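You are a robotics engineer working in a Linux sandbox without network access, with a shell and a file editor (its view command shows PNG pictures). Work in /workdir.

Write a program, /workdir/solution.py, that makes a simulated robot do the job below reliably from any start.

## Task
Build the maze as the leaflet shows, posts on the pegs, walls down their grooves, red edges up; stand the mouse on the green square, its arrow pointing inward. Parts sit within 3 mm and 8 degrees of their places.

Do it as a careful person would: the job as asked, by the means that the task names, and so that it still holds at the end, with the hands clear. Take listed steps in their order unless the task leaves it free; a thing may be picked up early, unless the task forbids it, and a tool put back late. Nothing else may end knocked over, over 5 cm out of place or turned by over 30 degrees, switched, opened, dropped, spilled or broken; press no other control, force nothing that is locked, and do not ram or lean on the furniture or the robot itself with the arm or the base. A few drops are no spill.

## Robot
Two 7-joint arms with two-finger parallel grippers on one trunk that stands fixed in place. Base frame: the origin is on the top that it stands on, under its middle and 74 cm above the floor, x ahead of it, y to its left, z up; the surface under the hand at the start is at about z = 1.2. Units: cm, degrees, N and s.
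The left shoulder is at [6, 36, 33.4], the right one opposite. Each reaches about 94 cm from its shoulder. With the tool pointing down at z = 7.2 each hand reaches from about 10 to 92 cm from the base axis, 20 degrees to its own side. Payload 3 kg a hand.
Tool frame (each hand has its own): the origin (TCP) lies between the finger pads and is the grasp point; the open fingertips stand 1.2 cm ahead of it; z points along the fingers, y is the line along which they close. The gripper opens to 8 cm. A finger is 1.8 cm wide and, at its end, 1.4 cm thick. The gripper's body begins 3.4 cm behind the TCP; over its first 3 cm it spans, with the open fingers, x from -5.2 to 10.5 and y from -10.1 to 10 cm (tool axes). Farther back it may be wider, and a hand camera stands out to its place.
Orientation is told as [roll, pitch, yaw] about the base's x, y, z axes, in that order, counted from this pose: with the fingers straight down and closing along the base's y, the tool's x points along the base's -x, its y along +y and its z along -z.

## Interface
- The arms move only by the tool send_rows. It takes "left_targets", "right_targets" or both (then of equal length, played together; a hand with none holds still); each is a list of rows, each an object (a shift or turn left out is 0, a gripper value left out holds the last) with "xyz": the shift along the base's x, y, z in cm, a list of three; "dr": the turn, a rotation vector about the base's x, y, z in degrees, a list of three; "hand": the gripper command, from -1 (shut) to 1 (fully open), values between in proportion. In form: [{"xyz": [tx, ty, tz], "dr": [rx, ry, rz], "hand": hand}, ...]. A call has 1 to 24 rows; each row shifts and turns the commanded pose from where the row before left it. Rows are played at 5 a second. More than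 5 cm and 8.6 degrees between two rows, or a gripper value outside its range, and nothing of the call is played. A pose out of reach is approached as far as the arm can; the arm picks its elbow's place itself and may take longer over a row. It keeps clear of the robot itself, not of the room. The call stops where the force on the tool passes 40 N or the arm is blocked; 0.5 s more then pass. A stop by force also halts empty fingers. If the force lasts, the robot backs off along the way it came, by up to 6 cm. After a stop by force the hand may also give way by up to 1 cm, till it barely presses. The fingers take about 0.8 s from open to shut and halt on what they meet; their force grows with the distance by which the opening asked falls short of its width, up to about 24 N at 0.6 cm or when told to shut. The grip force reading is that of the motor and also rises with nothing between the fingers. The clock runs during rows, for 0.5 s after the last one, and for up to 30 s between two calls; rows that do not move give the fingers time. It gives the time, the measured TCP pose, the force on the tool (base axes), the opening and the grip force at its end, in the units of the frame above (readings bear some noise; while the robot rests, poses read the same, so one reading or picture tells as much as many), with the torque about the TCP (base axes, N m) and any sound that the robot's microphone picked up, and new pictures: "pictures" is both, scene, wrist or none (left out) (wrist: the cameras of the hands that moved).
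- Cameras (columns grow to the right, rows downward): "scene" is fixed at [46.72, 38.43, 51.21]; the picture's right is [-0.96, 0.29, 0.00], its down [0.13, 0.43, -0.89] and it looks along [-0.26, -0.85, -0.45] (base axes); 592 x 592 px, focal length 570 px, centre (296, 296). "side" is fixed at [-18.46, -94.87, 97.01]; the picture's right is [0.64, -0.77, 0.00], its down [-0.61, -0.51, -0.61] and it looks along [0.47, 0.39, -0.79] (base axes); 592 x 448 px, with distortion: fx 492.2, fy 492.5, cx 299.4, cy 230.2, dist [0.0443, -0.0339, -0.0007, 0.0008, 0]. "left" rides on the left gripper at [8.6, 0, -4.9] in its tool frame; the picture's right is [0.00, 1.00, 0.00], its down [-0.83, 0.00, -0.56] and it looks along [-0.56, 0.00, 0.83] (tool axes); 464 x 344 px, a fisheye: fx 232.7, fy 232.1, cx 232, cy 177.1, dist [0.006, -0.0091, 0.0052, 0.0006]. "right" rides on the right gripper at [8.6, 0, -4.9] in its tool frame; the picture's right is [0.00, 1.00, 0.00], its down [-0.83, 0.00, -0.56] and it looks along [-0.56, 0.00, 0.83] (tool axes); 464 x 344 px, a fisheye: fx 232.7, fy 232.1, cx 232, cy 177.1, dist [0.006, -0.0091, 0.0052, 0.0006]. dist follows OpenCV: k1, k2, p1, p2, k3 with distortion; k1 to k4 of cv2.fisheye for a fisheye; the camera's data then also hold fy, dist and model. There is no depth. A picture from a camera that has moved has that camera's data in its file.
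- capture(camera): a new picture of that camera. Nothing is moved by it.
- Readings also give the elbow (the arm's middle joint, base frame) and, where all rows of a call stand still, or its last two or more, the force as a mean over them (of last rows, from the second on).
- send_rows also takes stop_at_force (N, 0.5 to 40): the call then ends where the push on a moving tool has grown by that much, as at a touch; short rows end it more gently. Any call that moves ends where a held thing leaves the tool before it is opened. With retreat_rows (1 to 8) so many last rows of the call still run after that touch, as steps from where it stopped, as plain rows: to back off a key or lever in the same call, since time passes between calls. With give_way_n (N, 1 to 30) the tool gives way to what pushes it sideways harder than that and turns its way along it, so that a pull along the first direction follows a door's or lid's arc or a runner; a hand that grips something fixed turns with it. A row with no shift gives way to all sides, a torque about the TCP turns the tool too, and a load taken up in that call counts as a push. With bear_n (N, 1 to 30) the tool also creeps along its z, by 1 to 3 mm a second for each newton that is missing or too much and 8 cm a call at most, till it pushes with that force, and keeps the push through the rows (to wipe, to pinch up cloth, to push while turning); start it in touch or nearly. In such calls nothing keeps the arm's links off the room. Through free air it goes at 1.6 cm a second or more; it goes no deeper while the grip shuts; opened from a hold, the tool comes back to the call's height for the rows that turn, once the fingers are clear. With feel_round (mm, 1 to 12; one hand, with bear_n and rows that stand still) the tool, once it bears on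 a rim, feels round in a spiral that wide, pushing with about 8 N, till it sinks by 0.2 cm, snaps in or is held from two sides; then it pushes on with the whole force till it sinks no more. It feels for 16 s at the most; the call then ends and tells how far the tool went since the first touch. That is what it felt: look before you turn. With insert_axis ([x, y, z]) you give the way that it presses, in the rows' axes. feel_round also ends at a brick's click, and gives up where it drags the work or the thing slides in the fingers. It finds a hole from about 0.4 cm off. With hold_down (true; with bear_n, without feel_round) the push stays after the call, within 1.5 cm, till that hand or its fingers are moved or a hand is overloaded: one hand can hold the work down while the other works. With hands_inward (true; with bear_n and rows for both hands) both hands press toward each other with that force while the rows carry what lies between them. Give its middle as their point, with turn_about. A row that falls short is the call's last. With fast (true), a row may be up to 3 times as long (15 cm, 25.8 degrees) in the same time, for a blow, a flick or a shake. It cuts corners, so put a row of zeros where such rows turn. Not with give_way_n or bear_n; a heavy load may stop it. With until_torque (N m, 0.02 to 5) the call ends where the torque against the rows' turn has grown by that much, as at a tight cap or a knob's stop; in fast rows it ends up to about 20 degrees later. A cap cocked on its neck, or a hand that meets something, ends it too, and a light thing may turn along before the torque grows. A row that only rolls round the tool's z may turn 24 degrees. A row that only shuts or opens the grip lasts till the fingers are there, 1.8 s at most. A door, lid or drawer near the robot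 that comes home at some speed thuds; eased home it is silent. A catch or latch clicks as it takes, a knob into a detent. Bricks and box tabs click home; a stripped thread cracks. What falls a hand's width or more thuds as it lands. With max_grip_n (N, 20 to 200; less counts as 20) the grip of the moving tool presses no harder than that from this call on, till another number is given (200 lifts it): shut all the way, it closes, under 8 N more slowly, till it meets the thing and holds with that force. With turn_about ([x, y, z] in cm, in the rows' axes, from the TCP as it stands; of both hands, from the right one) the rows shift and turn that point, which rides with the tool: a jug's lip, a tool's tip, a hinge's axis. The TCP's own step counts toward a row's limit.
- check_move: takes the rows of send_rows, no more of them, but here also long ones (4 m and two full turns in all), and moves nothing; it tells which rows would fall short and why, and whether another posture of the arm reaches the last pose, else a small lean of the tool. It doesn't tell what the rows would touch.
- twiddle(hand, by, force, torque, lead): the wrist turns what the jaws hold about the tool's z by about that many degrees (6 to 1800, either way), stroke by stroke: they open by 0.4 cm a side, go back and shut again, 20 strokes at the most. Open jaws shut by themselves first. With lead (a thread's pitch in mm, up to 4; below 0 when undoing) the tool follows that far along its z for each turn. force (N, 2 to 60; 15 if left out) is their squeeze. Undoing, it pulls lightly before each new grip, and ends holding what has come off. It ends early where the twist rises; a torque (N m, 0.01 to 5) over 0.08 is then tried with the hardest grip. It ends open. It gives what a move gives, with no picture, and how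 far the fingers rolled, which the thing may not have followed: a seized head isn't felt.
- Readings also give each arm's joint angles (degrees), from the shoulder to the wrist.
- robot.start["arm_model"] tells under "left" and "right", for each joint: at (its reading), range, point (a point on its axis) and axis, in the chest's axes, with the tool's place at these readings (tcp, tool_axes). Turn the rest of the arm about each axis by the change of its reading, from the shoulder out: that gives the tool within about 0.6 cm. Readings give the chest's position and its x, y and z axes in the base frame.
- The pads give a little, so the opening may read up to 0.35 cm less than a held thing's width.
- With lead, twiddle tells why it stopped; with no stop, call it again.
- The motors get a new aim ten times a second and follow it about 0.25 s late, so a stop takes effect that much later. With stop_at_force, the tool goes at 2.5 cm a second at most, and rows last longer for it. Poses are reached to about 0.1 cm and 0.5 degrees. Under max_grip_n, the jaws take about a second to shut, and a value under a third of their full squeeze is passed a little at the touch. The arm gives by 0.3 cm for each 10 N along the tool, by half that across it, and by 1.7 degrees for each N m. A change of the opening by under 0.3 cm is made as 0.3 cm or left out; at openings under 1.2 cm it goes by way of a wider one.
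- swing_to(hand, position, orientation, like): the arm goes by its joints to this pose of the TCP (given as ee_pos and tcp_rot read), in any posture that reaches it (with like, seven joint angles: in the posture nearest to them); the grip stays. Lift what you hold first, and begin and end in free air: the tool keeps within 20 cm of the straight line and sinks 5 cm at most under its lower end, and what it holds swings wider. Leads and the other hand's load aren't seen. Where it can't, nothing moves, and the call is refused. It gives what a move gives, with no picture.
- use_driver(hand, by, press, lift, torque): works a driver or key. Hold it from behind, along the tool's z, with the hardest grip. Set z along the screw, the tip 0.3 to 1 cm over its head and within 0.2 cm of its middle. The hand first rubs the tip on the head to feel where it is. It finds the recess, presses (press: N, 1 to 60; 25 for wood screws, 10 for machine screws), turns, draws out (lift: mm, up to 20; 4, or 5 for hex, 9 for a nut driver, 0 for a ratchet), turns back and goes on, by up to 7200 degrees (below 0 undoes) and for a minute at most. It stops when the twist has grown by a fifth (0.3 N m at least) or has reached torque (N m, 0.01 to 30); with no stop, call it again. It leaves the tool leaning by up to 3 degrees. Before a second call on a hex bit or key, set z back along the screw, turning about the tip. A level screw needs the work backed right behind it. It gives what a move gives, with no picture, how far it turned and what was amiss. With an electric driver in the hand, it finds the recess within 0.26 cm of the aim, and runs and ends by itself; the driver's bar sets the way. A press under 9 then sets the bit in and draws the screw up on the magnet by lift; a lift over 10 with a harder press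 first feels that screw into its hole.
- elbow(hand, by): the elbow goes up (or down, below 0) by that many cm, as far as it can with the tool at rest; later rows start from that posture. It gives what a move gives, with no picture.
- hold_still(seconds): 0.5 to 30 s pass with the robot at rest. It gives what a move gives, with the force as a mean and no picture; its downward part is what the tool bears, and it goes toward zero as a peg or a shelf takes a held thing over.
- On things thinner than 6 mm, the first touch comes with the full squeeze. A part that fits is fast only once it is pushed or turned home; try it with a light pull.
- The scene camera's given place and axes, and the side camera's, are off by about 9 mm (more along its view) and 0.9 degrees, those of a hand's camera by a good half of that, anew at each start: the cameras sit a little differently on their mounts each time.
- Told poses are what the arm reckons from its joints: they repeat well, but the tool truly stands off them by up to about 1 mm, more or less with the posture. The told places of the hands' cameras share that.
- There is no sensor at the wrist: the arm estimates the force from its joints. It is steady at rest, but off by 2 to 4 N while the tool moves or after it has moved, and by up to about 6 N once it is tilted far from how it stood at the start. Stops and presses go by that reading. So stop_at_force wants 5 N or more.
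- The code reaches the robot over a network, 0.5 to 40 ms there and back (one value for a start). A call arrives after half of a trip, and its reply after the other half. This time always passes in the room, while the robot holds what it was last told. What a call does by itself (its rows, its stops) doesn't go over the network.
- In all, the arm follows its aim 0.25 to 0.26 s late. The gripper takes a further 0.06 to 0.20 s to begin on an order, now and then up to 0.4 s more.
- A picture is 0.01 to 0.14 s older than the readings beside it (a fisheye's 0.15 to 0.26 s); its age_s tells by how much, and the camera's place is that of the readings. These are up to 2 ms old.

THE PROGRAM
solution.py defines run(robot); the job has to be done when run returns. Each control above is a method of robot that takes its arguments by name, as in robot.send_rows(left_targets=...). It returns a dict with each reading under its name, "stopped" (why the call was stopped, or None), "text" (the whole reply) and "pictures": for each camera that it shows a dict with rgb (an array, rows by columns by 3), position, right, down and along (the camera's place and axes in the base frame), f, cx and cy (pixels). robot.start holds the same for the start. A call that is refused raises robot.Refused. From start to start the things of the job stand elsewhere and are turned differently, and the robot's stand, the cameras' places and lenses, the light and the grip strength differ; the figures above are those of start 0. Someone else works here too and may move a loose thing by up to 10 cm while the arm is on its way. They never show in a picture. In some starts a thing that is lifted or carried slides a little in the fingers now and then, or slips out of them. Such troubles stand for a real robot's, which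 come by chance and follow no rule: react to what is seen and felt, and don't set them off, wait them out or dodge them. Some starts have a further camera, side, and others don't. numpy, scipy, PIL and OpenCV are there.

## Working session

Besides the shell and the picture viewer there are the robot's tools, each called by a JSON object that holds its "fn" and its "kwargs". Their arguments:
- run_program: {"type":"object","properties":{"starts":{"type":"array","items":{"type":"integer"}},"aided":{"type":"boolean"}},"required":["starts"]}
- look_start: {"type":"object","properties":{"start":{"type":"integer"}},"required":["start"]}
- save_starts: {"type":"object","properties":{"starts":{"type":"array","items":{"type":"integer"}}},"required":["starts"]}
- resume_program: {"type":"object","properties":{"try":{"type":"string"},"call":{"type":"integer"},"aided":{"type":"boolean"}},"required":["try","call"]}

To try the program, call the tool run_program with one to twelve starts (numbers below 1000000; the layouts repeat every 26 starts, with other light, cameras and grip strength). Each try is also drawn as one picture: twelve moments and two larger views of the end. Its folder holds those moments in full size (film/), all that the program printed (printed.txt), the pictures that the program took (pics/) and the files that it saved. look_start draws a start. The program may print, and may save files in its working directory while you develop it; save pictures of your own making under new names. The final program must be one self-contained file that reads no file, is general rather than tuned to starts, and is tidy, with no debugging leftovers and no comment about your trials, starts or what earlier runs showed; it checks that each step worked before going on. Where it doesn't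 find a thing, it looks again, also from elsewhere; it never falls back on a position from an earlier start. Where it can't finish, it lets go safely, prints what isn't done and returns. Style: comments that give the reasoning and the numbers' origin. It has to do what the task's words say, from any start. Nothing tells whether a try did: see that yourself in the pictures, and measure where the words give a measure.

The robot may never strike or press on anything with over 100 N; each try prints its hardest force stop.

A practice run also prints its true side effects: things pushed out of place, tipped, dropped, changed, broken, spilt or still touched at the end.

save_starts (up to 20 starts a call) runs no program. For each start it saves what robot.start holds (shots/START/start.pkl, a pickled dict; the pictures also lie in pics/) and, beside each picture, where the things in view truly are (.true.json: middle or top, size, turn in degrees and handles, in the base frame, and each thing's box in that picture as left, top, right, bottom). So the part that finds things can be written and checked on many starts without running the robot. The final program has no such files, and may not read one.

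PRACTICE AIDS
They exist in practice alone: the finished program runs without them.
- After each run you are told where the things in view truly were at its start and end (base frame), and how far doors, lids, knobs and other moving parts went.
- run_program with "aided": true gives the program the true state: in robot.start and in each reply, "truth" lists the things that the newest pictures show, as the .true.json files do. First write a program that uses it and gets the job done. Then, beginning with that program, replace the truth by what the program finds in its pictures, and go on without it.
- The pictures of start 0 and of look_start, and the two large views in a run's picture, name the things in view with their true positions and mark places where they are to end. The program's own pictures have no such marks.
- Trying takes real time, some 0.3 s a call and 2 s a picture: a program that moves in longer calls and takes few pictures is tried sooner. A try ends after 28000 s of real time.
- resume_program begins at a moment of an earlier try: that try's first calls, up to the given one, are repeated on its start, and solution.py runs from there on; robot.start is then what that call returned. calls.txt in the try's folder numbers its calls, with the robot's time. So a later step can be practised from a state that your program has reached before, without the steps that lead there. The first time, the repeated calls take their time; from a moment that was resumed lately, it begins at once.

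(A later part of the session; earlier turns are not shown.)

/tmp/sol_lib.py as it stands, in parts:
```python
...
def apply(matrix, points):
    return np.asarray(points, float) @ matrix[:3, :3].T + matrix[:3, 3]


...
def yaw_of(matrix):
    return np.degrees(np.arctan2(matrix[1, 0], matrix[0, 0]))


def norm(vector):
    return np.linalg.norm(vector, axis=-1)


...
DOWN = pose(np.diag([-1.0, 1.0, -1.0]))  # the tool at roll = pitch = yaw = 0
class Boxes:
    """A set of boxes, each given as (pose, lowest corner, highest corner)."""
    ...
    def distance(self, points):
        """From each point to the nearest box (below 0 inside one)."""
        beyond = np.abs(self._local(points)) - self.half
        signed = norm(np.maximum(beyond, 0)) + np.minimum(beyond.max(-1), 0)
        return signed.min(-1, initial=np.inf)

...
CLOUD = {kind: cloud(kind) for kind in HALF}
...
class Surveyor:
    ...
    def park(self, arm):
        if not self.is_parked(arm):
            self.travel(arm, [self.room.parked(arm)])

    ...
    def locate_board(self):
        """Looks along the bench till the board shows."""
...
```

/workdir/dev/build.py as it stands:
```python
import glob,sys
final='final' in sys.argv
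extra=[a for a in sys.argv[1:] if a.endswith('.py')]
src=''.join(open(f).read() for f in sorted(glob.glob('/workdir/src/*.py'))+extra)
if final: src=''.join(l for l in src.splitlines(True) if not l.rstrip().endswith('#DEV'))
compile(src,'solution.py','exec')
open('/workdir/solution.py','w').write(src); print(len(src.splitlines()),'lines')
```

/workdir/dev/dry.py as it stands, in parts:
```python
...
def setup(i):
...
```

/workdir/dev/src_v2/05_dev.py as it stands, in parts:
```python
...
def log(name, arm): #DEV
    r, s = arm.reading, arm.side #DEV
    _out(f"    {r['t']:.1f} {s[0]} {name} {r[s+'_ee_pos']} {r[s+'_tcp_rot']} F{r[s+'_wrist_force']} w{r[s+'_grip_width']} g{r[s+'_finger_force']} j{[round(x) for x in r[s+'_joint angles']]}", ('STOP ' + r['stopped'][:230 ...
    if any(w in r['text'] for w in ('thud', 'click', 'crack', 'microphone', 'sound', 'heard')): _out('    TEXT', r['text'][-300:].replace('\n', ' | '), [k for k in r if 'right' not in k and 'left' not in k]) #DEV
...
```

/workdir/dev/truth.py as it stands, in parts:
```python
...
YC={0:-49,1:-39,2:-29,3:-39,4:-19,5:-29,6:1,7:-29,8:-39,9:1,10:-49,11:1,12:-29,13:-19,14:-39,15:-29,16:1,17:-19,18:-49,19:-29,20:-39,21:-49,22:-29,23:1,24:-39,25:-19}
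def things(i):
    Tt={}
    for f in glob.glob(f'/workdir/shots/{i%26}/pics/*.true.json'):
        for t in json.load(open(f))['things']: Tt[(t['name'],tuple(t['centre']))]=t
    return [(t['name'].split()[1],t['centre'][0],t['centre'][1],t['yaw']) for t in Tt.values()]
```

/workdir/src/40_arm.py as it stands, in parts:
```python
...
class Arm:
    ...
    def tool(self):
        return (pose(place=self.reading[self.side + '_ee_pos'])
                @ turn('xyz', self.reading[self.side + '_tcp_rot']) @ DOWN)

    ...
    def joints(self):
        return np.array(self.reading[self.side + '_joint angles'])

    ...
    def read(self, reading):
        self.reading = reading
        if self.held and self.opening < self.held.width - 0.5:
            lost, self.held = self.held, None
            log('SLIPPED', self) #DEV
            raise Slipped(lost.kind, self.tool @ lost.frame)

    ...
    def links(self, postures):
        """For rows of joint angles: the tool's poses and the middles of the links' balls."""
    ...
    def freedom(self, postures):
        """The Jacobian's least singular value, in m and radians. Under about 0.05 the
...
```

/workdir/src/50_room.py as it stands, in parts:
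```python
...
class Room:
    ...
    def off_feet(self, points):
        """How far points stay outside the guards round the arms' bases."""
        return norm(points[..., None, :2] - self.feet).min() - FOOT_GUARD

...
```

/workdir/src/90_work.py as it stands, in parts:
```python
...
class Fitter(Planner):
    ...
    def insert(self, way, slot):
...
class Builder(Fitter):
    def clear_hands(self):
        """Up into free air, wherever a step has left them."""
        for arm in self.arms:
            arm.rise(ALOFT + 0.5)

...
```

```bash
cd /workdir && sed -n '689,736p;798,870p' runs/027_start94/log.txt | sed 's/\.0\b//g; s/  */ /g; s/, /,/g' | cut -c1-230; cat dev/show.py
```

```text
 # PLAN ('wall',(2,0),(3,0)) left wall [16.9 35. 1.8] ('DRAG',array([1.1,7.9,0. ]),array([ 17.7,37.2,5. ,-11.5,59.2,19.9])) 7.18 relay
 664.1 l rows [21.99,2.15,12.02] [0.7,60,-89.4] F[1.3,-0.6,-0.2] w0 g18.2 j[46,31,28,119,-24,96,1] 
 666.4 l swing(2) [24.58,27.2,13.54] [-18.7,72.4,-45.5] F[-0.1,-0.4,0.6] w0 g17.5 j[55,19,-28,143,5,94,-13] 
 # REFUSED swing left [55,19,-28,143,5,94,-13] [79,26,-83,165,28,81,-20] [17.7 37.2 11.5] [-0. 60. 22.] 3
 667.9 l swing(0) [20.67,33.42,12.05] [-5,70.3,-7.5] F[0.2,-1.4,-0.2] w0 g17.8 j[67,22,-55,154,16,87,-16] 
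 # REFUSED swing left [67,22,-55,154,16,87,-16] [79,26,-83,165,28,81,-20] [17.7 37.2 11.5] [-0. 60. 22.] 2
 669 l swing(2) [19.03,35.59,11.75] [-0.9,66.2,9.1] F[-0.2,-0.3,-1.4] w0 g17.3 j[70,22,-68,160,20,83,-16] 
 # REFUSED swing left [70,22,-68,160,20,83,-16] [79,26,-83,165,28,81,-20] [17.7 37.2 11.5] [-0. 60. 22.] 1
 670 l swing(2) [18.28,36.42,11.61] [-0.3,63.6,15.6] F[-0.1,-1.1,-1.5] w0 g17.5 j[74,21,-75,163,23,81,-17] 
 # REFUSED swing left [74,21,-75,163,23,81,-17] [79,26,-83,165,28,81,-20] [17.7 37.2 11.5] [-0. 60. 22.] 0
 670.7 l rows [17.77,37.07,11.47] [0.4,60.5,21.7] F[-1.9,0.4,0.3] w0 g17.6 j[77,20,-83,165,23,78,-15] 
 670.7 l swing(6) [17.77,37.07,11.47] [0.4,60.5,21.7] F[-1.9,0.4,0.3] w0 g17.6 j[77,20,-83,165,23,78,-15] 
 671.4 l rows [17.75,37.09,11.27] [0.4,60.6,21.7] F[-1.3,-1.1,1.9] w0 g17.5 j[76,20,-81,165,24,78,-15] 
 # FAULT the fingers met something on their way down
 # PLAN ('wall',(2,0),(3,0)) left wall [16.9 35. 1.8] ('DRAG',array([1.1,7.9,0. ]),array([ 17.7,37.2,5. ,-11.5,59.2,19.9])) 10.18 relay
 702.1 l rows [17.75,37.09,11.26] [0.4,60.6,21.6] F[-1.4,-1.2,1.9] w0 g17.4 j[76,20,-81,165,24,78,-15] 
 # REFUSED swing left [76,20,-81,165,24,78,-15] [79,26,-83,165,28,81,-20] [17.7 37.2 11.5] [-0. 60. 22.] 3
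 # REFUSED swing left [76,20,-81,165,24,78,-15] [78,23,-82,165,26,80,-18] [17.7 37.1 11.4] [ 0. 60. 22.] 2
 # REFUSED swing left [76,20,-81,165,24,78,-15] [77,21,-82,165,25,79,-16] [17.8 37.1 11.3] [ 0. 61. 22.] 1
 702.9 l swing(0) [17.75,37.09,11.26] [0.4,60.6,21.6] F[-1.4,-1.2,1.8] w0 g17.5 j[76,20,-81,165,24,78,-15] 
 # REFUSED swing left [76,20,-81,165,24,78,-15] [77,21,-82,165,25,79,-16] [17.8 37.1 11.3] [ 0. 61. 22.] 0
 703.7 l rows [17.77,37.1,11.37] [0.4,60.5,22.2] F[-1.1,0,0.5] w0 g17.9 j[76,20,-82,165,24,78,-15] 
 703.7 l swing(1) [17.77,37.1,11.37] [0.4,60.5,22.2] F[-1.1,0,0.5] w0 g17.9 j[76,20,-82,165,24,78,-15] 
 # REFUSED swing left [76,20,-82,165,24,78,-15] [78,23,-82,165,26,80,-18] [17.7 37.1 11.4] [ 0. 60. 22.] 1
 # REFUSED swing left [76,20,-82,165,24,78,-15] [77,21,-82,165,25,79,-16] [17.7 37.1 11.4] [ 0. 60. 22.] 0
 705.8 l rows [17.81,37.17,11.38] [0.4,60.2,21.7] F[-1.6,-1,-1] w0 g17.7 j[89,75,-77,160,52,112,-50] 
 705.8 l swing(53) [17.81,37.17,11.38] [0.4,60.2,21.7] F[-1.6,-1,-1] w0 g17.7 j[89,75,-77,160,52,112,-50] 
 707.3 l swing(2) [19.29,37.44,11.74] [17.2,58,29] F[-3.2,0.2,0.3] w0 g17.9 j[89,47,-80,161,37,90,-27] 
 # REFUSED swing left [89,47,-80,161,37,90,-27] [81,33,-82,165,33,84,-25] [17.7 37.2 11.5] [-0. 60. 22.] 3
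 708.3 l swing(1) [18.45,37.47,11.6] [8.7,59.4,25.8] F[-2.1,0.3,0.3] w0 g16.8 j[84,38,-81,163,34,86,-25] 
 # REFUSED swing left [84,38,-81,163,34,86,-25] [81,33,-82,165,33,84,-25] [17.7 37.2 11.5] [-0. 60. 22.] 2
 709.1 l swing(0) [18.13,37.31,11.59] [4.1,59.8,23.5] F[-2.1,0.5,-1.5] w0 g17.5 j[82,35,-82,164,33,85,-25] 
 # REFUSED swing left [82,35,-82,164,33,85,-25] [81,33,-82,165,33,84,-25] [17.7 37.2 11.5] [-0. 60. 22.] 1
 709.9 l swing(1) [17.94,37.28,11.6] [1.8,59.7,22.3] F[-0.3,-1.1,0.2] w0 g17.8 j[82,33,-83,164,32,84,-24] 
 # REFUSED swing left [82,33,-83,164,32,84,-24] [81,33,-82,165,33,84,-25] [17.7 37.2 11.5] [-0. 60. 22.] 0
 710.7 l rows [17.81,37.21,11.48] [0.9,60,22.6] F[-0.8,0.8,0.2] w0 g17.5 j[81,32,-82,164,33,84,-24] 
 710.7 l swing(0) [17.81,37.21,11.48] [0.9,60,22.6] F[-0.8,0.8,0.2] w0 g17.5 j[81,32,-82,164,33,84,-24] 
 712.6 l rows [17.78,37.19,9.56] [0.1,60.3,21.8] F[-1.6,0,1.5] w0 g17.2 j[66,22,-70,165,26,75,-17] 
 # FAULT the fingers met something on their way down
 # PLAN ('wall',(2,0),(3,0)) left wall [16.9 35. 1.8] ('DRAG',array([1.1,7.9,0. ]),array([18. ,38.5,5. ,4.2,59.9,-7.3])) 7.34 relay
 743.4 l rows [17.78,37.19,9.56] [0.1,60.2,21.8] F[-1.5,0.1,1.5] w0 g17.9 j[66,22,-70,165,26,75,-17] 
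 745.6 l swing(9) [24.71,37.16,10.81] [-8.1,45.1,13.6] F[-1.9,0.9,-1.4] w0 g17.9 j[21,-3,-34,164,9,64,-2] 
 747.5 l swing(35) [17.98,38.46,11.46] [-0.4,60.1,-8.4] F[0.2,-0.1,1.4] w0 g18 j[26,1,-27,166,-8,73,-2] 
 749.3 l swing(35) [17.98,38.46,11.46] [-0.4,60.1,-8.4] F[0.1,-0.1,1.4] w0 g17.5 j[26,1,-27,166,-7,73,-2] 
 750.4 l swing(12) [30.42,34.62,16.96] [-14.5,47.7,-9.9] F[-3.1,-0.2,-0.1] w0 g17.2 j[25,-3,-26,151,5,81,-8] 
 752.1 l swing(33) [18.01,38.52,11.49] [-0.4,59.9,-8.5] F[-0.6,0,-0.1] w0 g17.9 j[24,0,-25,166,-8,73,-2] 
 754.9 l rows [17.97,38.46,5.76] [0.5,60,-7.7] F[-0.4,-1,0.7] w0 g17 j[24,16,-21,164,-2,61,-6] 
 # gone wall [16.9 35. 1.8]
 # PLAN ('mouse',(0.5,0.5)) left mouse [ 34.2 -28.7 1.1] ([-1.5,0,2.1],[-1,0,0],0,0,0) 1.32 direct short 0
 827 l rows [21.99,-3.35,10.1] [-0.2,0.2,-120.2] F[1.2,1.9,0.6] w6.71 g0 j[55,8,12,152,-4,22,-49] 
 829.5 l swing(0) [34.23,-28.73,8.52] [-0.1,0,-171.6] F[0.5,1.8,0.4] w6.71 g0 j[53,47,16,88,-16,48,-96] 
 # view v091 cpu 268
 # seen mouse [ 34.26 -28.82 -0. ] 97.8 1
 # again [-0. 0. -0. 0. -0. 0.09] 1
 831.5 l rows [34.24,-28.78,5.32] [0,0,-172.5] F[0.1,1.5,1.1] w6.71 g0 j[53,50,16,87,-17,45,-97] 
 833.5 l rows [34.19,-28.82,2.14] [0,0,-172] F[0.5,0.9,-2.5] w6.71 g0 j[54,54,15,85,-18,43,-96] 
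 834.8 l rows [34.28,-28.85,2.15] [0,0.1,-172.1] F[-1,-0.7,-2.3] w2.22 g25.5 j[54,54,15,85,-18,43,-96] 
 836.3 l rows [34.17,-28.79,8.57] [0,-0.4,-172] F[-0.1,-0.4,-0.8] w2.22 g25 j[54,47,16,88,-15,48,-97] 
 838.5 l swing(4) [47.01,-1.84,21.57] [-27.4,13.8,138.1] F[1.1,-1,-1.1] w2.22 g25.2 j[75,10,-28,130,-41,39,-139] 
 # REFUSED swing left [75,10,-28,130,-41,39,-139] [106,-27,-80,172,-65,30,-181] [25.4 15.8 9.8] [ 0. -0. 90.] 3
 839.9 l swing(3) [42.37,10.76,18.67] [-22.6,2.1,118.9] F[1.9,0.4,-0.6] w2.22 g25.2 j[87,-8,-50,151,-52,34,-160] 
 # REFUSED swing left [87,-8,-50,151,-52,34,-160] [106,-27,-80,172,-65,30,-181] [25.4 15.8 9.8] [ 0. -0. 90.] 2
 841 l swing(2) [35.73,14.33,14.26] [-13.4,-1.6,106.1] F[0.1,-0.6,0.4] w2.22 g25.1 j[94,-16,-62,162,-57,31,-171] 
 # REFUSED swing left [94,-16,-62,162,-57,31,-171] [106,-27,-80,172,-65,30,-181] [25.4 15.8 9.8] [ 0. -0. 90.] 1
 841.9 l swing(2) [31.1,15.35,11.9] [-7,-1.8,98.7] F[0.9,-1.8,-0.6] w2.22 g24.9 j[98,-20,-70,167,-59,29,-177] 
 # REFUSED swing left [98,-20,-70,167,-59,29,-177] [106,-27,-80,172,-65,30,-181] [25.4 15.8 9.8] [ 0. -0. 90.] 0
 843.2 l rows [25.39,15.73,9.85] [-0.1,0.1,89.8] F[-1.5,-0.2,0.3] w2.22 g25.1 j[96,-18,-66,174,-51,21,-190] 
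 843.2 l swing(14) [25.39,15.73,9.85] [-0.1,0.1,89.8] F[-1.5,-0.2,0.3] w2.22 g25.1 j[96,-18,-66,174,-51,21,-190] 
 # view v092 cpu 268
 # held [ 0.08 -0.01 -0.05 0.07 0.02 0.01] 0.82 0.85 
 # sight board 0.61 [-0.053 -0.041 0.001 -0.006 0.038 0.03 ]
 845.2 l rows [25.46,15.73,9.91] [-0.1,0.1,89.8] F[-1.1,0.5,1] w2.22 g24.8 j[96,-18,-66,174,-51,21,-190] 
 846 l rows [25.46,15.73,9.91] [-0.1,0.1,89.8] F[-1.2,0.6,1] w2.22 g25.4 j[96,-18,-66,174,-51,21,-190] 
 # FAULT the hand was held up where it should be free
 # PUT AWAY left mouse
 855.5 l swing(0) [44.48,43.84,8.62] [-0.1,0.1,179.9] F[-1.3,-0.1,0.4] w2.22 g25 j[92,-22,-114,153,-52,26,-155] 
 # view v093 cpu 276
 # held [-0.07 -0.03 -0.05 0.07 0.02 -0. ] 0.84 0.87 
 859.3 l rows [44.4,43.97,3.69] [0,0.1,-179.8] F[1.3,-0.1,-2.1] w2.22 g25.3 j[107,-30,-131,149,-66,24,-144] 
 862.5 l rows [44.45,43.91,2.11] [0,0.1,-179.7] F[0.2,1.2,-1.1] w2.22 g24.9 j[109,-33,-135,148,-71,24,-140] STOP stopped in row 13 (left hand): the force on the tool changed by as much as was asked; the commanded pose now lies on 
 # set down [-0.004 -0.058 -0.035]
 863.7 l rows [44.45,43.99,2.1] [0,0.1,-179.7] F[0.8,1,-2.3] w2.92 g0 j[109,-33,-135,148,-71,24,-141] 
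 865 l rows [44.35,43.97,7.55] [0,0,-179.7] F[-0.7,0.3,-1.8] w2.92 g0 j[96,-24,-118,153,-55,26,-153] 
 865.9 l rows [44.45,43.96,9.38] [0,0.1,-179.8] F[-0.4,0.2,0.7] w2.92 g0.1 j[88,-21,-110,154,-49,27,-157] 
 # PLAN ('mouse',(0.5,0.5)) left mouse [44.5 45.4 1. ] ([-1.5,0,2.4],[1,-0,0],24,0,0) 1.14 direct short 0
 867.7 l rows [44.46,43.96,9.37] [0,0.1,-179.7] F[-0.2,0,0.7] w6.75 g0.1 j[88,-22,-110,154,-49,27,-157] 
 871.3 l swing(2) [44.54,45.41,8.85] [0,24.1,-0.2] F[-0.5,0.2,-0.7] w6.75 g0 j[54,32,-62,139,29,55,-33] 
 # view v094 cpu 277
 # seen mouse [44.43 45.77 0. ] 90 0.97
 # again [-0. -0. 0. -0. -0. -0.06] 0.97
 873.4 l rows [44.39,45.75,5.66] [0,24,-0.1] F[-2.5,0.7,-0.9] w6.75 g0 j[49,35,-56,138,33,52,-36] 
 875.3 l rows [44.49,45.68,2.33] [0,23.9,-0.1] F[0.1,2,-0.6] w6.75 g0 j[44,40,-50,136,37,49,-38] 
 876.6 l rows [44.5,45.67,2.34] [0,23.9,-0.1] F[0.2,1.8,-0.6] w2.22 g25.6 j[44,40,-50,136,37,49,-38] 
 878.1 l rows [44.4,45.85,8.9] [0,23.9,-0.1] F[-1.1,0.8,-1.1] w2.22 g25.1 j[53,31,-62,139,28,55,-33] 
 879.8 l swing(0) [45.63,27.51,14.64] [-3.2,6.5,-28] F[0.7,0,-0.1] w2.22 g25.1 j[51,-1,-40,150,1,38,-17] 
 881.1 l SLIPPED [38.53,20.86,12.62] [-1.2,12.8,-50.2] F[-0.7,0.4,-0.8] w0 g19.4 j[56,-2,-30,155,-8,39,-17] STOP stopped (left hand): the held thing left the tool; the commanded pose is now the measured one
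 # LOSS a mouse slipped out of the fingers [ 39.9 21.4 10.3 -11.1 -2.8 40. ]
 883.2 l swing(4) [42.56,17.36,20.58] [-0.1,34.1,-60.2] F[-0.2,0.2,-0.9] w0 g20.2 j[58,6,-25,131,-13,75,-21] 
 # view v095 cpu 277
 887.1 l swing(3) [42.04,41.55,11.63] [-0.1,34.4,-30.2] F[0.1,0.5,-0.2] w0 g19.7 j[38,12,-38,142,-12,58,-23] 
 # view v096 cpu 278
 891.5 l swing(0) [37.99,46.36,12.39] [0.2,0.2,-90.3] F[1,0.2,0.8] w0 g20.1 j[34,-15,-61,166,-34,25,-85] 
 # view v097 cpu 279
 894.6 l swing(1) [35.7,45.28,12.34] [-0.1,0.1,-30.1] F[-0.2,0,-0.7] w0 g19.8 j[18,-16,-45,171,-29,24,-28] 
 # view v098 cpu 279
 898.9 l swing(1) [40.04,44.86,12.42] [0,0,-150.3] F[0,0.3,0.8] w0 g19.2 j[56,-25,-82,161,-50,33,-130] 
 # view v099 cpu 279
 # fallen wall [37.17 43.18 0.5 ] [-0. -1. -0.] area 11.5 shares [0.14,0.13,0.12,0.15]
 905.2 l swing(0) [40.39,39.85,11.7] [0,34.1,-60.1] F[0.8,0.1,-0.6] w0 g19.2 j[71,7,-66,153,-29,49,-32] 
 # view v100 cpu 281
 909.5 l swing(1) [40.03,44.87,12.38] [0,0.2,-150.1] F[0,0.5,-0.5] w0 g19.7 j[58,-30,-85,161,-56,36,-126] 
 # view v101 cpu 282
 912.5 l swing(1) [38.01,46.35,12.34] [0.1,0.4,-90] F[0.4,0.3,-2.1] w0 g19.4 j[44,-21,-73,165,-45,29,-76] 
 # view v102 cpu 282
 916.7 l swing(0) [39.71,42.41,12.32] [0,0.2,149.9] F[-0.1,0.2,-0.3] w0 g19.2 j[61,-37,-86,161,-64,42,-178] 
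 # view v103 cpu 282
 # fallen wall [37.68 43.94 0.5 ] [ 0. -1. 0.] area 11.7 shares [0.12,0.13,0.12,0.14]
 922.3 l swing(0) [47.31,60.76,40.08] [9.6,13.9,-103.2] F[0.7,-1.6,-0.7] w0 g19.4 j[0,-25,-27,136,-20,52,-120] 
 924.9 l swing(2) [20.3,75.4,49.67] [-0.2,-0.1,25.2] F[0.9,0.9,-0.2] w0 g20.2 j[-67,-25,-2,120,-1,85,-44] 
 926.8 r swing(2) [41.12,-31.71,32.98] [-0.6,34.2,-0.2] F[-0.4,-2.1,-0.2] w1.68 g0 j[-3,-11,8,130,4,96,4] 
 # view v104 cpu 284
import sys,pickle,numpy as np,cv2
from PIL import Image
# show.py out scale cols flip files...
out,sc,cols,flip=sys.argv[1],float(sys.argv[2]),int(sys.argv[3]),int(sys.argv[4])
ims=[]
for f in sys.argv[5:]:
    crop=None
    if '@' in f: f,c=f.split('@'); crop=[int(x) for x in c.split(',')]
    if f.endswith('.pkl'):
        d=pickle.load(open(f,'rb')); im=d['pic']['rgb'] if 'pic' in d else d['rgb']
    else: im=np.array(Image.open(f).convert('RGB'))
    if crop: im=im[crop[1]:crop[3],crop[0]:crop[2]]
    if flip: im=im[::-1,::-1]
    im=cv2.resize(np.ascontiguousarray(im),None,fx=sc,fy=sc,interpolation=cv2.INTER_CUBIC)
    cv2.putText(im,f.split('/')[-1][:-4],(3,14),cv2.FONT_HERSHEY_SIMPLEX,0.5,(0,255,255),1)
    ims.append(im)
h=max(x.shape[0] for x in ims); w=max(x.shape[1] for x in ims)
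rows=-(-len(ims)//cols)
M=np.zeros((h*rows,w*cols,3),np.uint8)
for j,x in enumerate(ims): M[(j//cols)*h:(j//cols)*h+x.shape[0],(j%cols)*w:(j%cols)*w+x.shape[1]]=x
Image.fromarray(M).save(out)
```

```bash
cd /workdir && python dev/show.py /tmp/a.png 1 3 0 runs/027_start94/v09{4,5,6,7,8,9}.pkl; grep -n "passed its limit" runs/027_start94/log.txt | cut -c1-300; sed -n '670,676p' runs/027_start94/log.txt | cut -c1-200
```

```text
669:    617.4 l rows [10.33, 16.06, 2.99] [-0.1, 60.1, 12.1] F[0.0, 0.4, -0.5] w1.99 g0.1 j[10, 25, 29, 164, 47, 48, 4] STOP stopped in row 8 (left hand): the force on the tool passed its limit at 40 N (the readings are from after the stop); the commanded pose is now the measured one
    618.3 l rows [10.33, 16.06, 2.99] [-0.1, 60.1, 12.1] F[0.2, 0.4, -0.7] w0.94 g24.8 j[10, 25, 29, 164, 47, 48, 4] 
    620.0 l rows [14.21, 16.83, 9.43] [0.0, 60.1, 12.1] F[-1.6, 0.1, -0.4] w0.94 g25.2 j[6, 7, 28, 165, 41, 64, 10] 
    622.3 l swing(0) [22.11, 2.29, 10.7] [-0.3, 59.9, -90.2] F[-1.3, -0.9, -0.1] w0.94 g25.1 j[46, 32, 28, 119, -25, 94, 1] 
  # view v080 cpu 76
  # held [-0.03  0.12 -0.07 -0.02 -0.04 -0.  ] 0.87 0.94 
  # sight board 0.93 [ 0.035  0.012  0.032 -0.047 -0.055  0.033]
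    624.5 l rows [21.9, 2.29, 8.41] [-0.2, 59.9, -90.2] F[0.2, -0.7, 0.7] w0.94 g24.9 j[46, 36, 27, 118, -26, 93, 2] 
```

View /tmp/a.png

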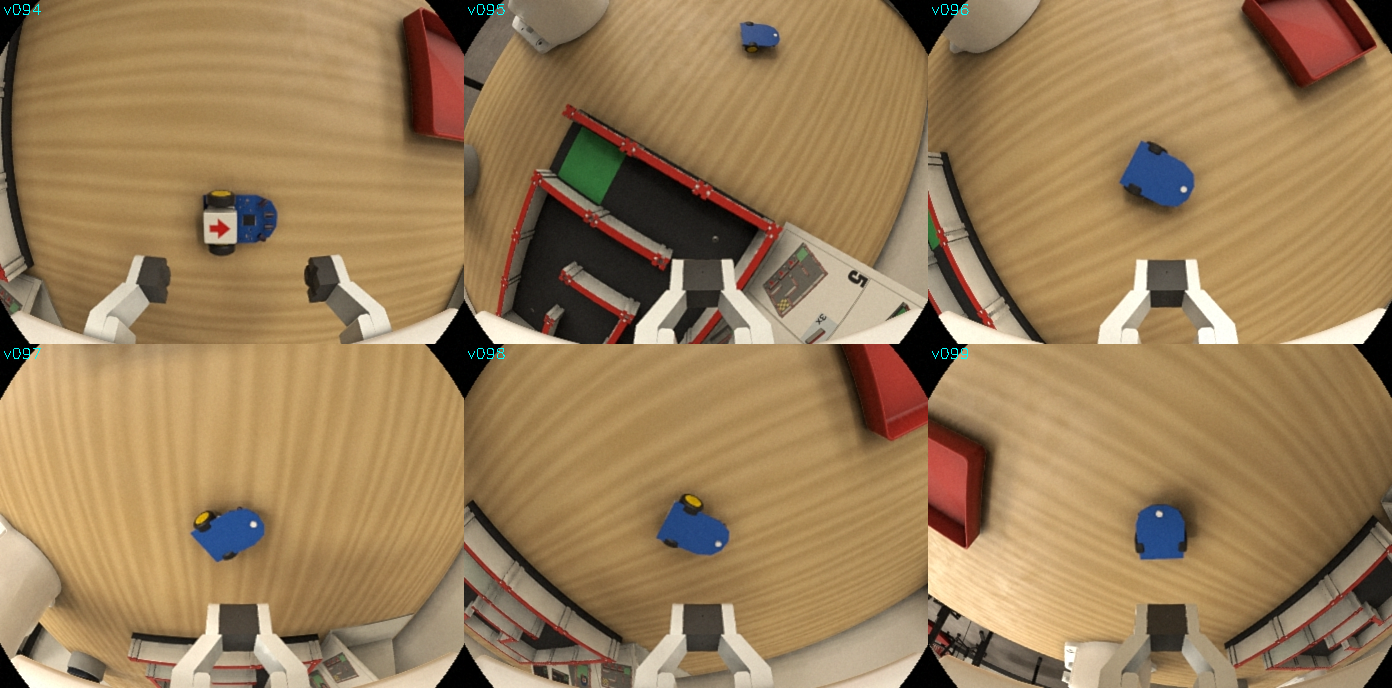

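```bash
cd /workdir && sed -n '529,548p;756,790p' runs/027_start97/log.txt | sed 's/\.0\b//g; s/  */ /g; s/, /,/g' | cut -c1-260
```

```text
 # PLAN ('wall',(2,0),(3,0)) right wall [ 18.9 -31.8 1.8] ([-1.8,0,2.8],[0,1,0],-10,0,-13) 6.2 relay
 481.5 r rows [36.46,-19.06,9.56] [-0.2,0.1,-0.1] F[0.7,-0.2,-1.8] w2.56 g0 j[33,-1,-4,165,-1,16,30] 
 484 r swing(4) [41.49,-23.22,14.21] [21.8,-5.3,-64.2] F[0.2,-0.7,1.2] w2.56 g0 j[26,-2,12,164,72,-9,27] 
 # REFUSED swing right [26,-2,12,164,72,-9,27] [4,5,34,165,162,-21,-3] [ 19.5 -30.1 9.3] [ 0. -10. -122.] 3
 485.8 r swing(1) [32.74,-30.73,10.77] [13.6,-5.5,-94.1] F[1.2,0.2,2.1] w2.56 g0 j[16,2,21,164,118,-16,11] 
 # REFUSED swing right [16,2,21,164,118,-16,11] [4,5,34,165,162,-21,-3] [ 19.5 -30.1 9.3] [ 0. -10. -122.] 2
 487 r swing(4) [26.18,-31.68,9.68] [7.7,-7.2,-108.2] F[1.6,0.3,0.4] w2.56 g0 j[15,3,23,165,140,-18,4] 
 # REFUSED swing right [15,3,23,165,140,-18,4] [4,5,34,165,162,-21,-3] [ 19.5 -30.1 9.3] [ 0. -10. -122.] 1
 488 r swing(3) [22.84,-31.28,9.37] [4.2,-8.5,-115.4] F[2,0.9,-0.3] w2.56 g0.2 j[13,4,24,165,152,-20,0] 
 # REFUSED swing right [13,4,24,165,152,-20,0] [4,5,34,165,162,-21,-3] [ 19.5 -30.1 9.3] [ 0. -10. -122.] 0
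 488.9 r rows [19.62,-30.11,9.32] [0,-9.7,-121.6] F[2.8,-1.3,0.3] w2.56 g0 j[11,5,26,165,164,-21,-6] 
 488.9 r swing(7) [19.62,-30.11,9.32] [0,-9.7,-121.6] F[2.8,-1.3,0.3] w2.56 g0 j[11,5,26,165,164,-21,-6] 
 # view v062 cpu 51
 # seen wall [ 18.94 -31.89 -0. ] 70.5 0.68
 # again [-0.08 -0.06 -0. -0. -0. -0.15] 0.68
 # check_move: right hand would fall short: row 1 (row 1: the arm would meet the robot's body; short by 2 cm and 0 degrees; no clear posture reaches the last pose from here; it does with the tool turned by [8,12,-3] degrees about the base axes) [10,5,26,165,16
 # FAULT the wall cannot be taken as planned
 # PLAN ('wall',(2,0),(3,0)) right wall [ 18.9 -31.9 1.8] ([-1.8,0,2.8],[0,1,0],-10,0,-13) 9.2 relay
 501 r rows [19.62,-30.1,9.33] [-0.1,-9.7,-121.6] F[2.7,-1.3,0.2] w2.56 g0 j[10,5,26,165,164,-21,-7] 
 # REFUSED swing right [10,5,26,165,164,-21,-7] [3,5,34,165,162,-21,-3] [ 19.6 -30.2 9.3] [ -0. -10. -122.] 3
 # PLAN ('wall',(1,0),(2,0)) left wall [ 18.9 -31.9 1.8] ('DRAG',array([1.6,4.7,0. ]),array([ 19.7,-28.4,5. ,3.3,19.8,-18.9])) 5.59 relay
 763.5 l rows [20.32,75.35,49.78] [0.1,-0.1,25] F[0.7,0.8,-0.8] w0 g21.7 j[-67,-25,-2,120,-1,85,-44] 
 766.3 r swing(1) [53.9,-67.1,30.25] [15.7,38.9,143.4] F[-1.6,-0.5,-0.1] w1.66 g0.1 j[-38,-3,4,136,-64,19,-115] 
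 768.7 r swing(1) [26.93,-72.23,49.69] [-0.1,0.1,-15.3] F[0.7,-0.4,0.3] w1.66 g0 j[-59,-25,-1,120,0,85,-44] 
 771.7 l swing(2) [66.3,27.81,33.62] [13,-1.7,2.8] F[0.1,0.7,0.2] w0 g21.8 j[-15,13,29,103,-20,69,24] 
 # REFUSED swing left [-15,13,29,103,-20,69,24] [32,58,55,89,-30,66,72] [ 19.7 -28.4 11.5] [ -0. 20. -19.] 3
 773.1 l swing(0) [52.61,-7.44,20.26] [5.8,6.4,-10.3] F[-0.6,1.7,0.2] w0 g22.4 j[8,35,42,97,-26,67,48] 
 # REFUSED swing left [8,35,42,97,-26,67,48] [32,58,55,89,-30,66,72] [ 19.7 -28.4 11.5] [ -0. 20. -19.] 2
 774.9 l swing(0) [37.71,-20.32,15.2] [2.4,12.2,-15.2] F[0.5,1.4,-0.6] w0 g21.7 j[20,47,49,93,-29,66,61] 
 # REFUSED swing left [20,47,49,93,-29,66,61] [32,58,55,89,-30,66,72] [ 19.7 -28.4 11.5] [ -0. 20. -19.] 1
 775.8 l swing(0) [29.02,-25.02,13.23] [1.1,15.8,-17.3] F[-0.1,2.2,-1] w0 g21.4 j[26,52,52,91,-30,66,67] 
 # REFUSED swing left [26,52,52,91,-30,66,67] [32,58,55,89,-30,66,72] [ 19.7 -28.4 11.5] [ -0. 20. -19.] 0
 778.7 l rows [19.68,-28.4,11.56] [-0.2,19.9,-19.2] F[1.5,1.3,-0.1] w0 g21.9 j[27,66,64,88,-42,70,78] 
 778.7 l swing(11) [19.68,-28.4,11.56] [-0.2,19.9,-19.2] F[1.5,1.3,-0.1] w0 g21.9 j[27,66,64,88,-42,70,78] 
 781.5 l rows [19.56,-28.34,5.86] [-0.2,20,-19.2] F[1,1,0.9] w0 g21.5 j[29,70,60,88,-44,66,77] 
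 # gone wall [ 18.9 -31.9 1.8]
 783.4 l rows [19.65,-28.32,5.07] [-0.2,19.9,-19.2] F[0.5,1.5,0.8] w0 g21.8 j[29,71,60,87,-45,66,77] STOP stopped in row 7 (left hand): the force on the tool changed by as much as was asked; the commanded pose now lies on the row's line,as far along as the too
 786.9 l rows [21.23,-23.61,4.81] [0,20.3,-19.1] F[1,0.9,1] w0 g21.7 j[21,67,60,98,-45,62,77] 
 788 l rows [21.24,-23.63,9.33] [0,20.3,-19.1] F[0.4,0.9,-1.8] w0 g22.6 j[20,63,63,99,-42,65,77] 
 791.3 l swing(1) [65.13,35.39,33.04] [22.8,-5.9,-10.2] F[0,2,0] w0 g22.1 j[-24,5,31,116,-30,56,14] 
 793.4 l swing(2) [20.18,75.22,49.69] [-0.2,-0.5,25.2] F[0.8,0.1,0.2] w0 g21.6 j[-67,-26,-2,120,-1,85,-44] 
 795.6 r swing(1) [22.74,-30.18,21.3] [-0.6,34.2,29.9] F[0.7,1.7,-2.4] w1.66 g0 j[-6,-41,33,169,12,81,-21] 
 # view v087 cpu 160
 # seen mouse [ 12.54 -58.87 0. ] 92.9 0.85
 798.5 r swing(1) [21.99,-28.29,12.29] [-0.9,34.7,29.6] F[0.9,0.4,-0.6] w1.66 g0 j[-6,-20,40,172,12,60,-12] 
 # view v088 cpu 161
 # seen mouse [ 12.57 -58.82 0. ] 92.6 0.92
 802.9 r swing(1) [38.3,-17.27,17.64] [-29.2,22.6,112.7] F[0.2,0.3,-0.2] w1.66 g0.2 j[-8,-20,38,166,-78,12,-12] 
 805.5 r swing(1) [20.76,-27.94,12.57] [-0.5,0.6,-150.1] F[-1.2,0.6,0.8] w1.66 g0.1 j[-21,-13,39,168,-158,-23,-34] 
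 # view v089 cpu 162
 808.5 r swing(2) [21.19,-31.3,12.57] [-0.6,0.2,149.8] F[-0.2,0.1,-0.9] w1.66 g0 j[-26,-13,33,170,-160,-22,18] 
 # view v090 cpu 162
 # fallen wall [ 18.07 -30.24 0.4 ] [-0.01 -1. -0.05] area 21.9 shares [0.54,0.59,0.7,0.54]
 # NO PLAN [('mouse',array([ 12.6,-59. ,1.1])),('wall',array([ 18.1,-30.2,0.4]))]
 # gone wall [ 18.1 -30.2 0.4]
```

```bash
cd /workdir && cat dev/truth.py | head -30; cat dev/hard.py | head -40; export OMP_NUM_THREADS=1; python - <<'E'
import sys; sys.path.insert(0,'dev')
from dry import *
rows=[]
for i in range(26):
    P=setup(i); room=P.room
    plate=Boxes(room.things()[:1])
    for p in room.loose:
        pts=apply(p.frame,CLOUD[p.kind])
        rows.append((room.off_feet(pts)+9, norm(pts[:,:2]).min(), plate.distance(pts).min(), i,p.kind,p.frame[:2,3].round(1),round(yaw_of(p.frame))))
rows.sort(key=lambda r:r[0])
for r in rows[:26]: print('%.1f %.1f %.1f'%r[:3],*r[3:])
print()
rows.sort(key=lambda r:r[1])
for r in rows[:6]: print('%.1f %.1f %.1f'%r[:3],*r[3:])
rows.sort(key=lambda r:r[2])
for r in rows[:10]: print('%.1f %.1f %.1f'%r[:3],*r[3:])
xy=np.array([[r[5][0]-36.4,r[5][1]-YC[r[3]]-0.4] for r in rows]); print(xy.min(0),xy.max(0),len(rows))
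im=np.full((700,1100,3),255,np.uint8)
for r,(x,y) in zip(rows,xy): cv2.circle(im,(int(550-y*10),int(330-x*10)),3,{'post':(255,0,0),'wall':(0,0,255),'mouse':(0,160,0)}[r[4]],-1)
cv2.rectangle(im,(550-202,330-154),(550+202,330+154),(0,0,0))
cv2.imwrite('/tmp/a.png',im)
E
```

```text
import numpy as np, glob, json
YC={0:-49,1:-39,2:-29,3:-39,4:-19,5:-29,6:1,7:-29,8:-39,9:1,10:-49,11:1,12:-29,13:-19,14:-39,15:-29,16:1,17:-19,18:-49,19:-29,20:-39,21:-49,22:-29,23:1,24:-39,25:-19}
def things(i):
    Tt={}
    for f in glob.glob(f'/workdir/shots/{i%26}/pics/*.true.json'):
        for t in json.load(open(f))['things']: Tt[(t['name'],tuple(t['centre']))]=t
    return [(t['name'].split()[1],t['centre'][0],t['centre'][1],t['yaw']) for t in Tt.values()]
import sys; sys.path.insert(0,'dev')
from feas import *
rng=np.random.default_rng(0)
def search(i,xy,alone=True,n=6000):
    P=world(i); room=P.room
    p=min(room.loose,key=lambda p:norm(p.frame[:2,3]-xy))
    if alone: room.loose=[p]
    for step in LEAFLET[:3 if p.kind=='wall' else 0]:
        for s in step: room.built[s]=seat(s)
    res=[]
    for arm in P.arms:
        sp=P.space(arm,[p])
        for _ in range(n):
            g=Grip(p.kind,rng.uniform(-4.1,4.1) if p.kind=='wall' else 0,rng.uniform(-30,62),rng.uniform(-28,28),rng.uniform(-62,62) if p.kind=='wall' else rng.uniform(-40,40))
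            a=rng.choice(ALIKE[p.kind]); t=p.frame@turn('z',a)@g.coming
            sh=np.vstack([HAND,finger_balls(g.opening)])
            T=np.array([shift(z=h)@t for h in (0,3.2,6.5)])
            big,small=sp.hand_gaps(T,sh)
            if big.min()>-0.5 and small.min()>0.15:
                Q,c=sp.postures(t)
                if len(Q): res.append((round(big.min(),2),round(small.min(),2),arm.side,np.round(g.name,1).tolist(),int(a),round(c.min(),1),round(g.cost,1)))
    res.sort(reverse=True); print(i,p.kind,p.frame[:2,3],round(yaw_of(p.frame)),len(res))
    for r in res[:4]+sorted([r for r in res if r[0]>0.2],key=lambda r:r[-1]+r[-2])[:3]: print('  ',*r)
for a in sys.argv[1:]:
    i,x,y=map(float,a.split(',')); search(int(i),np.array([x,y]))
9.7 32.2 2.5 2 wall [ 17.3 -31.3] -100
9.8 28.5 25.5 17 wall [15.9 27.1] 8
9.8 34.6 10.1 16 wall [16.8 35. ] -98
10.0 26.6 9.1 14 post [ 11.  -25.2] -166
10.4 33.9 11.6 11 post [ 16.9 -30.7] -3
10.5 34.0 0.4 19 wall [ 18.8 -31.9] -109
10.7 25.0 10.9 6 post [ 9.6 24.1] -96
11.1 28.8 5.7 11 wall [16.6 28.5] 76
11.7 17.9 11.1 20 wall [  9.2 -19.6] -97
11.9 22.5 5.5 5 wall [ 12.1 -23.7] 137
12.1 46.6 0.2 8 wall [ 17.4 -47.5] -42
12.2 44.9 18.8 9 wall [21.1 41.5] 172
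12.2 18.4 9.1 24 wall [ 10.9 -19.7] -83
12.8 19.0 8.9 23 wall [ 8.4 21. ] 33
12.8 14.7 16.5 8 wall [  4.  -18.5] -94
12.9 46.7 2.2 25 wall [ 20.2 -42.9] -160
13.0 23.5 9.1 2 post [ 10.8 -22. ] 42
13.2 19.7 15.6 18 wall [  4.9 -20.5] 31
13.2 16.0 13.4 0 wall [  6.1 -19. ] 135
13.4 27.9 22.4 4 post [15.6 24.4] 121
13.4 49.2 3.8 2 wall [ 13. -48.] -165
13.4 49.0 14.8 13 wall [  9.  -50.5] 162
13.5 23.5 3.5 8 wall [ 16.2 -22.2] -79
13.8 25.5 1.5 3 wall [ 17.2 -20.8] -122
14.0 19.5 6.2 23 mouse [ 11.4 -18.6] 30
14.3 27.4 0.5 25 wall [ 18.3 -25.9] 115

27.8 6.3 19.7 19 wall [4.  6.9] -178
31.1 7.6 23.5 14 wall [11.1  4.1] 11
26.5 8.4 8.1 2 wall [ 8.7 -8.3] -11
28.8 8.9 7.0 23 wall [11.5  3.4] -120
20.7 9.6 19.4 21 wall [  7.4 -10.4] 83
25.2 9.7 11.5 17 wall [8.9 9.7] -169
17.7 25.7 -0.0 16 wall [ 20.6 -19.8] -173
39.0 27.6 -0.0 17 wall [31.7  3.1] 14
41.4 36.8 0.0 22 wall [37.8 -4.1] -83
23.6 16.9 0.1 4 wall [ 16.7 -11.8] -177
37.2 48.9 0.1 16 wall [46.2 23.8] 158
12.1 46.6 0.2 8 wall [ 17.4 -47.5] -42
10.5 34.0 0.4 19 wall [ 18.8 -31.9] -109
15.4 47.4 0.4 5 wall [ 17.8 -46.8] -125
14.3 27.4 0.5 25 wall [ 18.3 -25.9] 115
55.3 85.5 0.6 0 wall [ 48.  -73.2] 56
[-33.5 -50.7] [28.8 49.2] 416
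```

View /tmp/a.png

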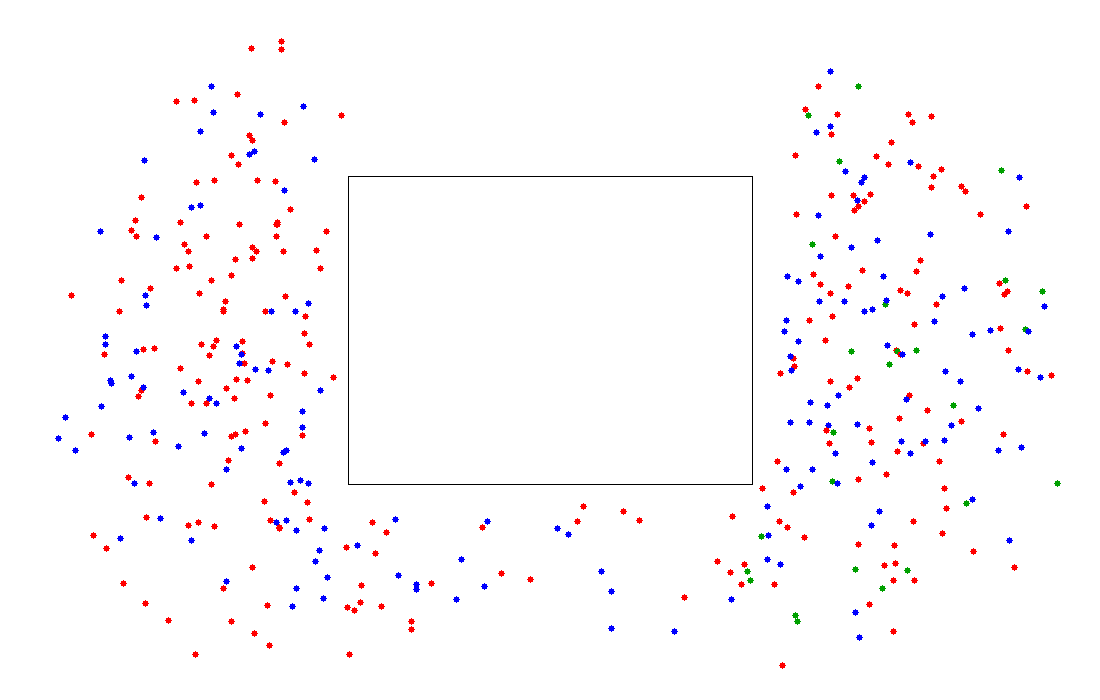

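```bash
cd /workdir && cat dev/x10.py; cat dev/x7.py | head -60; export OMP_NUM_THREADS=1; python - <<'E'
import sys,re,glob; sys.path.insert(0,'dev')
from dry import *
P=setup(23); A={a.side[0]:a for a in P.arms}
ok=[];bad=[]
for f in glob.glob('runs/02[3-7]*/log.txt'):
    for l in open(f):
        m=re.match(r'\s+[\d.]+ ([lr]) swing\(\d+\).* j(\[.*?\])',l)
        if m and not prev.startswith('    ') + 0 >5:
            q=np.array(eval(m.group(2)),float)
            if q[3]>=166 and ' rows ' not in prev or q[3]>=166 and prev.split()[0]!=l.split()[0]: ok.append((m.group(1),q))
        m=re.match(r'\s+# REFUSED swing (\w+) (\[.*?\]) (\[.*?\]) .* 0$',l)
        if m:
            q=np.array(eval(m.group(3)))
            if q[3]>=166: bad.append((m.group(1)[0],q))
        prev=l
def own(s,q):
    a=A[s]; tools,middles=a.links(q); radii=Arm.LINK_RADII
    d=norm(middles[0][:4,None]-middles[0][None,9:])-radii[:4,None]-radii[9:]
    return d.min(1).round(1)
for name,L in (('ok',ok),('bad',bad)):
    print(name,len(L))
    for s,q in sorted(L,key=lambda e:own(*e)[:3].min())[:14]: print('  ',s,q.astype(int),own(s,q))
E
```

```text
def _build(self):
    self.clear_hands()
    arm = self.locate_board()
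    y = self.room.board[1, 3]
    todo = [('wall', (2, 0), (3, 0))] if y > -5 else [('wall', (1, 0), (2, 0))]
    self.room.built = [s for step in LEAFLET[:4] for s in step if s not in todo]
    self.calibrate(arm)
    self.locate_leaflet(arm)
    self.search()
    for slot in todo + LEAFLET[4]:
        self.fill(slot)
Builder.build = _build
_step = Builder.step; _count = [0]
def _limited(self, slot):
    _count[0] += 1
    if _count[0] > 8: raise RuntimeError('enough')
    return _step(self, slot)
Builder.step = _limited


_CARRY=[0]; _insert=Fitter.insert
def _dropping(self, way, slot):
    _CARRY[0]+=1; arm=way.arm
    seed=int(abs(self.room.board[1,3])*1000)
    dice=np.random.default_rng(seed+_CARRY[0]); plan=np.random.default_rng(seed)
    if _CARRY[0] in (plan.integers(1,7), plan.integers(8,12), plan.integers(13,18)):
        share=dice.uniform(0.3,1.0); goal=min(way.postures,key=lambda g:norm(g-arm.joints))
        a=arm.tool[:3,3].copy(); self.head_for(way); b=arm.tool[:3,3]
        off=(a-b)*(1-share)*[1,1,0]; off*=min(1,16/norm(off)); off[:2]+=dice.normal(0,1.5,2)
        t=pose(place=off)@arm.tool
        if self.space(arm).descent([arm.tool,t],arm.shape(),0.5)[0]<np.inf and arm.can_reach(t): arm.move(t,4)
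        held,arm.held=arm.held,None
        note('DEV DROP',held.kind,arm.tool[:3,3].round(1))
        arm.play_rows([{'xyz':[1.5*np.cos(seed+_CARRY[0]),1.5*np.sin(seed+_CARRY[0]),0.3],'hand':0.0 if held.kind!='mouse' else 1.0}]*3)
        raise Slipped(held.kind,arm.tool@held.frame)
    return _insert(self,way,slot)
Fitter.insert=_dropping
ok 226
   r [ -8 -20  38 166 -78  12 -12] [11.6  5.8  3.2  6.6]
   l [-58 -10  40 172  64  34  29] [8.2 4.9 3.5 5.1]
   r [ -10  -49  -57  166  -63  -26 -133] [9.8 5.9 4.1 7. ]
   r [ -45   -9   37  166  -53    9 -168] [11.8  6.4  4.1  7.5]
   r [ -5 -16  38 166 -53  19 -94] [11.6  6.3  4.1  7.4]
   r [  1 -24  17 169 -80  29   8] [12.5  6.6  4.3  5.5]
   r [  0 -24  17 169 -82  29   9] [12.5  6.6  4.3  5.4]
   r [ -6 -45  84 173  56  62 -41] [ 4.6 10.4 11.1 11.2]
   r [-107  -33   72  173   61   46 -184] [ 5.  10.8 11.5 11.6]
   r [ 10   2  41 167 -36  70  -6] [10.8  6.7  5.   7.9]
   r [-128  -33   88  172   59   35  100] [ 5.1 11.1 11.9 11.8]
   r [ 30 -44  84 172  58  65 -33] [ 5.1 11.1 11.8 11.8]
   r [-19 -55  93 172  58  54 -82] [ 5.1 11.2 12.  11.9]
   l [  8 -29 -82 172 -23  52  39] [5.2 8.7 9.  9.7]
bad 8
   l [ 45 -37 -86 172 -76  38 -40] [ 5.1 11.7 12.5 12.3]
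   l [ 45 -37 -86 172 -76  38 -40] [ 5.1 11.7 12.5 12.3]
   l [ 106  -27  -80  172  -65   30 -181] [ 5.2 11.4 12.1 12. ]
   l [ 36 -32 -76 171 -69  35 -44] [ 5.9 12.1 12.9 12.7]
   l [-97  18  65 171 -59  27 -53] [ 6.5 13.  13.8 13.5]
   l [ 42 -31 -73 170 -67  36 -42] [ 6.6 12.7 13.4 13.1]
   l [ 33 -33 -72 168 -68  37 -45] [ 7.7 13.9 14.5 14.1]
   r [ 71 -25 -69 168 131 -31  18] [ 7.8 12.9 13.4 13.3]
```

```bash
cd /workdir && cat > dev/x11.py <<'E'


def _build(self):
    self.clear_hands()
    arm = self.locate_board()
    left = self.arms[1]
    self.park(self.arms[0]); self.park(left)
    def tryq(q):
        q=np.array(q,float); tool = left.links(q)[0][0]
        angles = Rotation.from_matrix((tool @ DOWN)[:3, :3]).as_euler('xyz', degrees=True)
        try:
            left.read(left.robot.swing_to(hand='left', position=tool[:3, 3].tolist(), orientation=angles.tolist(), like=q.tolist()))
            print('ok', q.tolist(), left.joints.round().tolist(), tool[:3,3].round(1), left.freedom(q).round(3))
        except left.robot.Refused as e:
            print('refused', q.tolist(), tool[:3,3].round(1), left.freedom(q).round(3), str(e)[:300])
    for q in ([24,0,0,140,0,40,-50],[32,-13,-35,161,-40,29,-46],[38,-25,-60,167,-58,33,-43],[33,-33,-72,168,-68,37,-45],[42,-31,-73,170,-67,36,-42],[45,-37,-86,172,-76,38,-40],
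              [45,-47,-86,172,-76,38,-40],[45,-37,-86,172,-56,38,-40],[45,-37,-86,172,-76,60,-40],[45,-37,-86,165,-76,38,-40],[45,-37,-86,172,-76,38,50],[15,-37,-86,172,-76,38,-40],[75,-37,-86,172,-76,38,-40],[106,-27,-80,172,-65,30,-181]):
        tryq(q)
        tryq([32,-13,-35,161,-40,29,-46]) if norm(left.joints-q)<15 and q[3]>161 else None
Builder.build = _build
E
python dev/build.py dev/x11.py
```

```text
2235 lines
```

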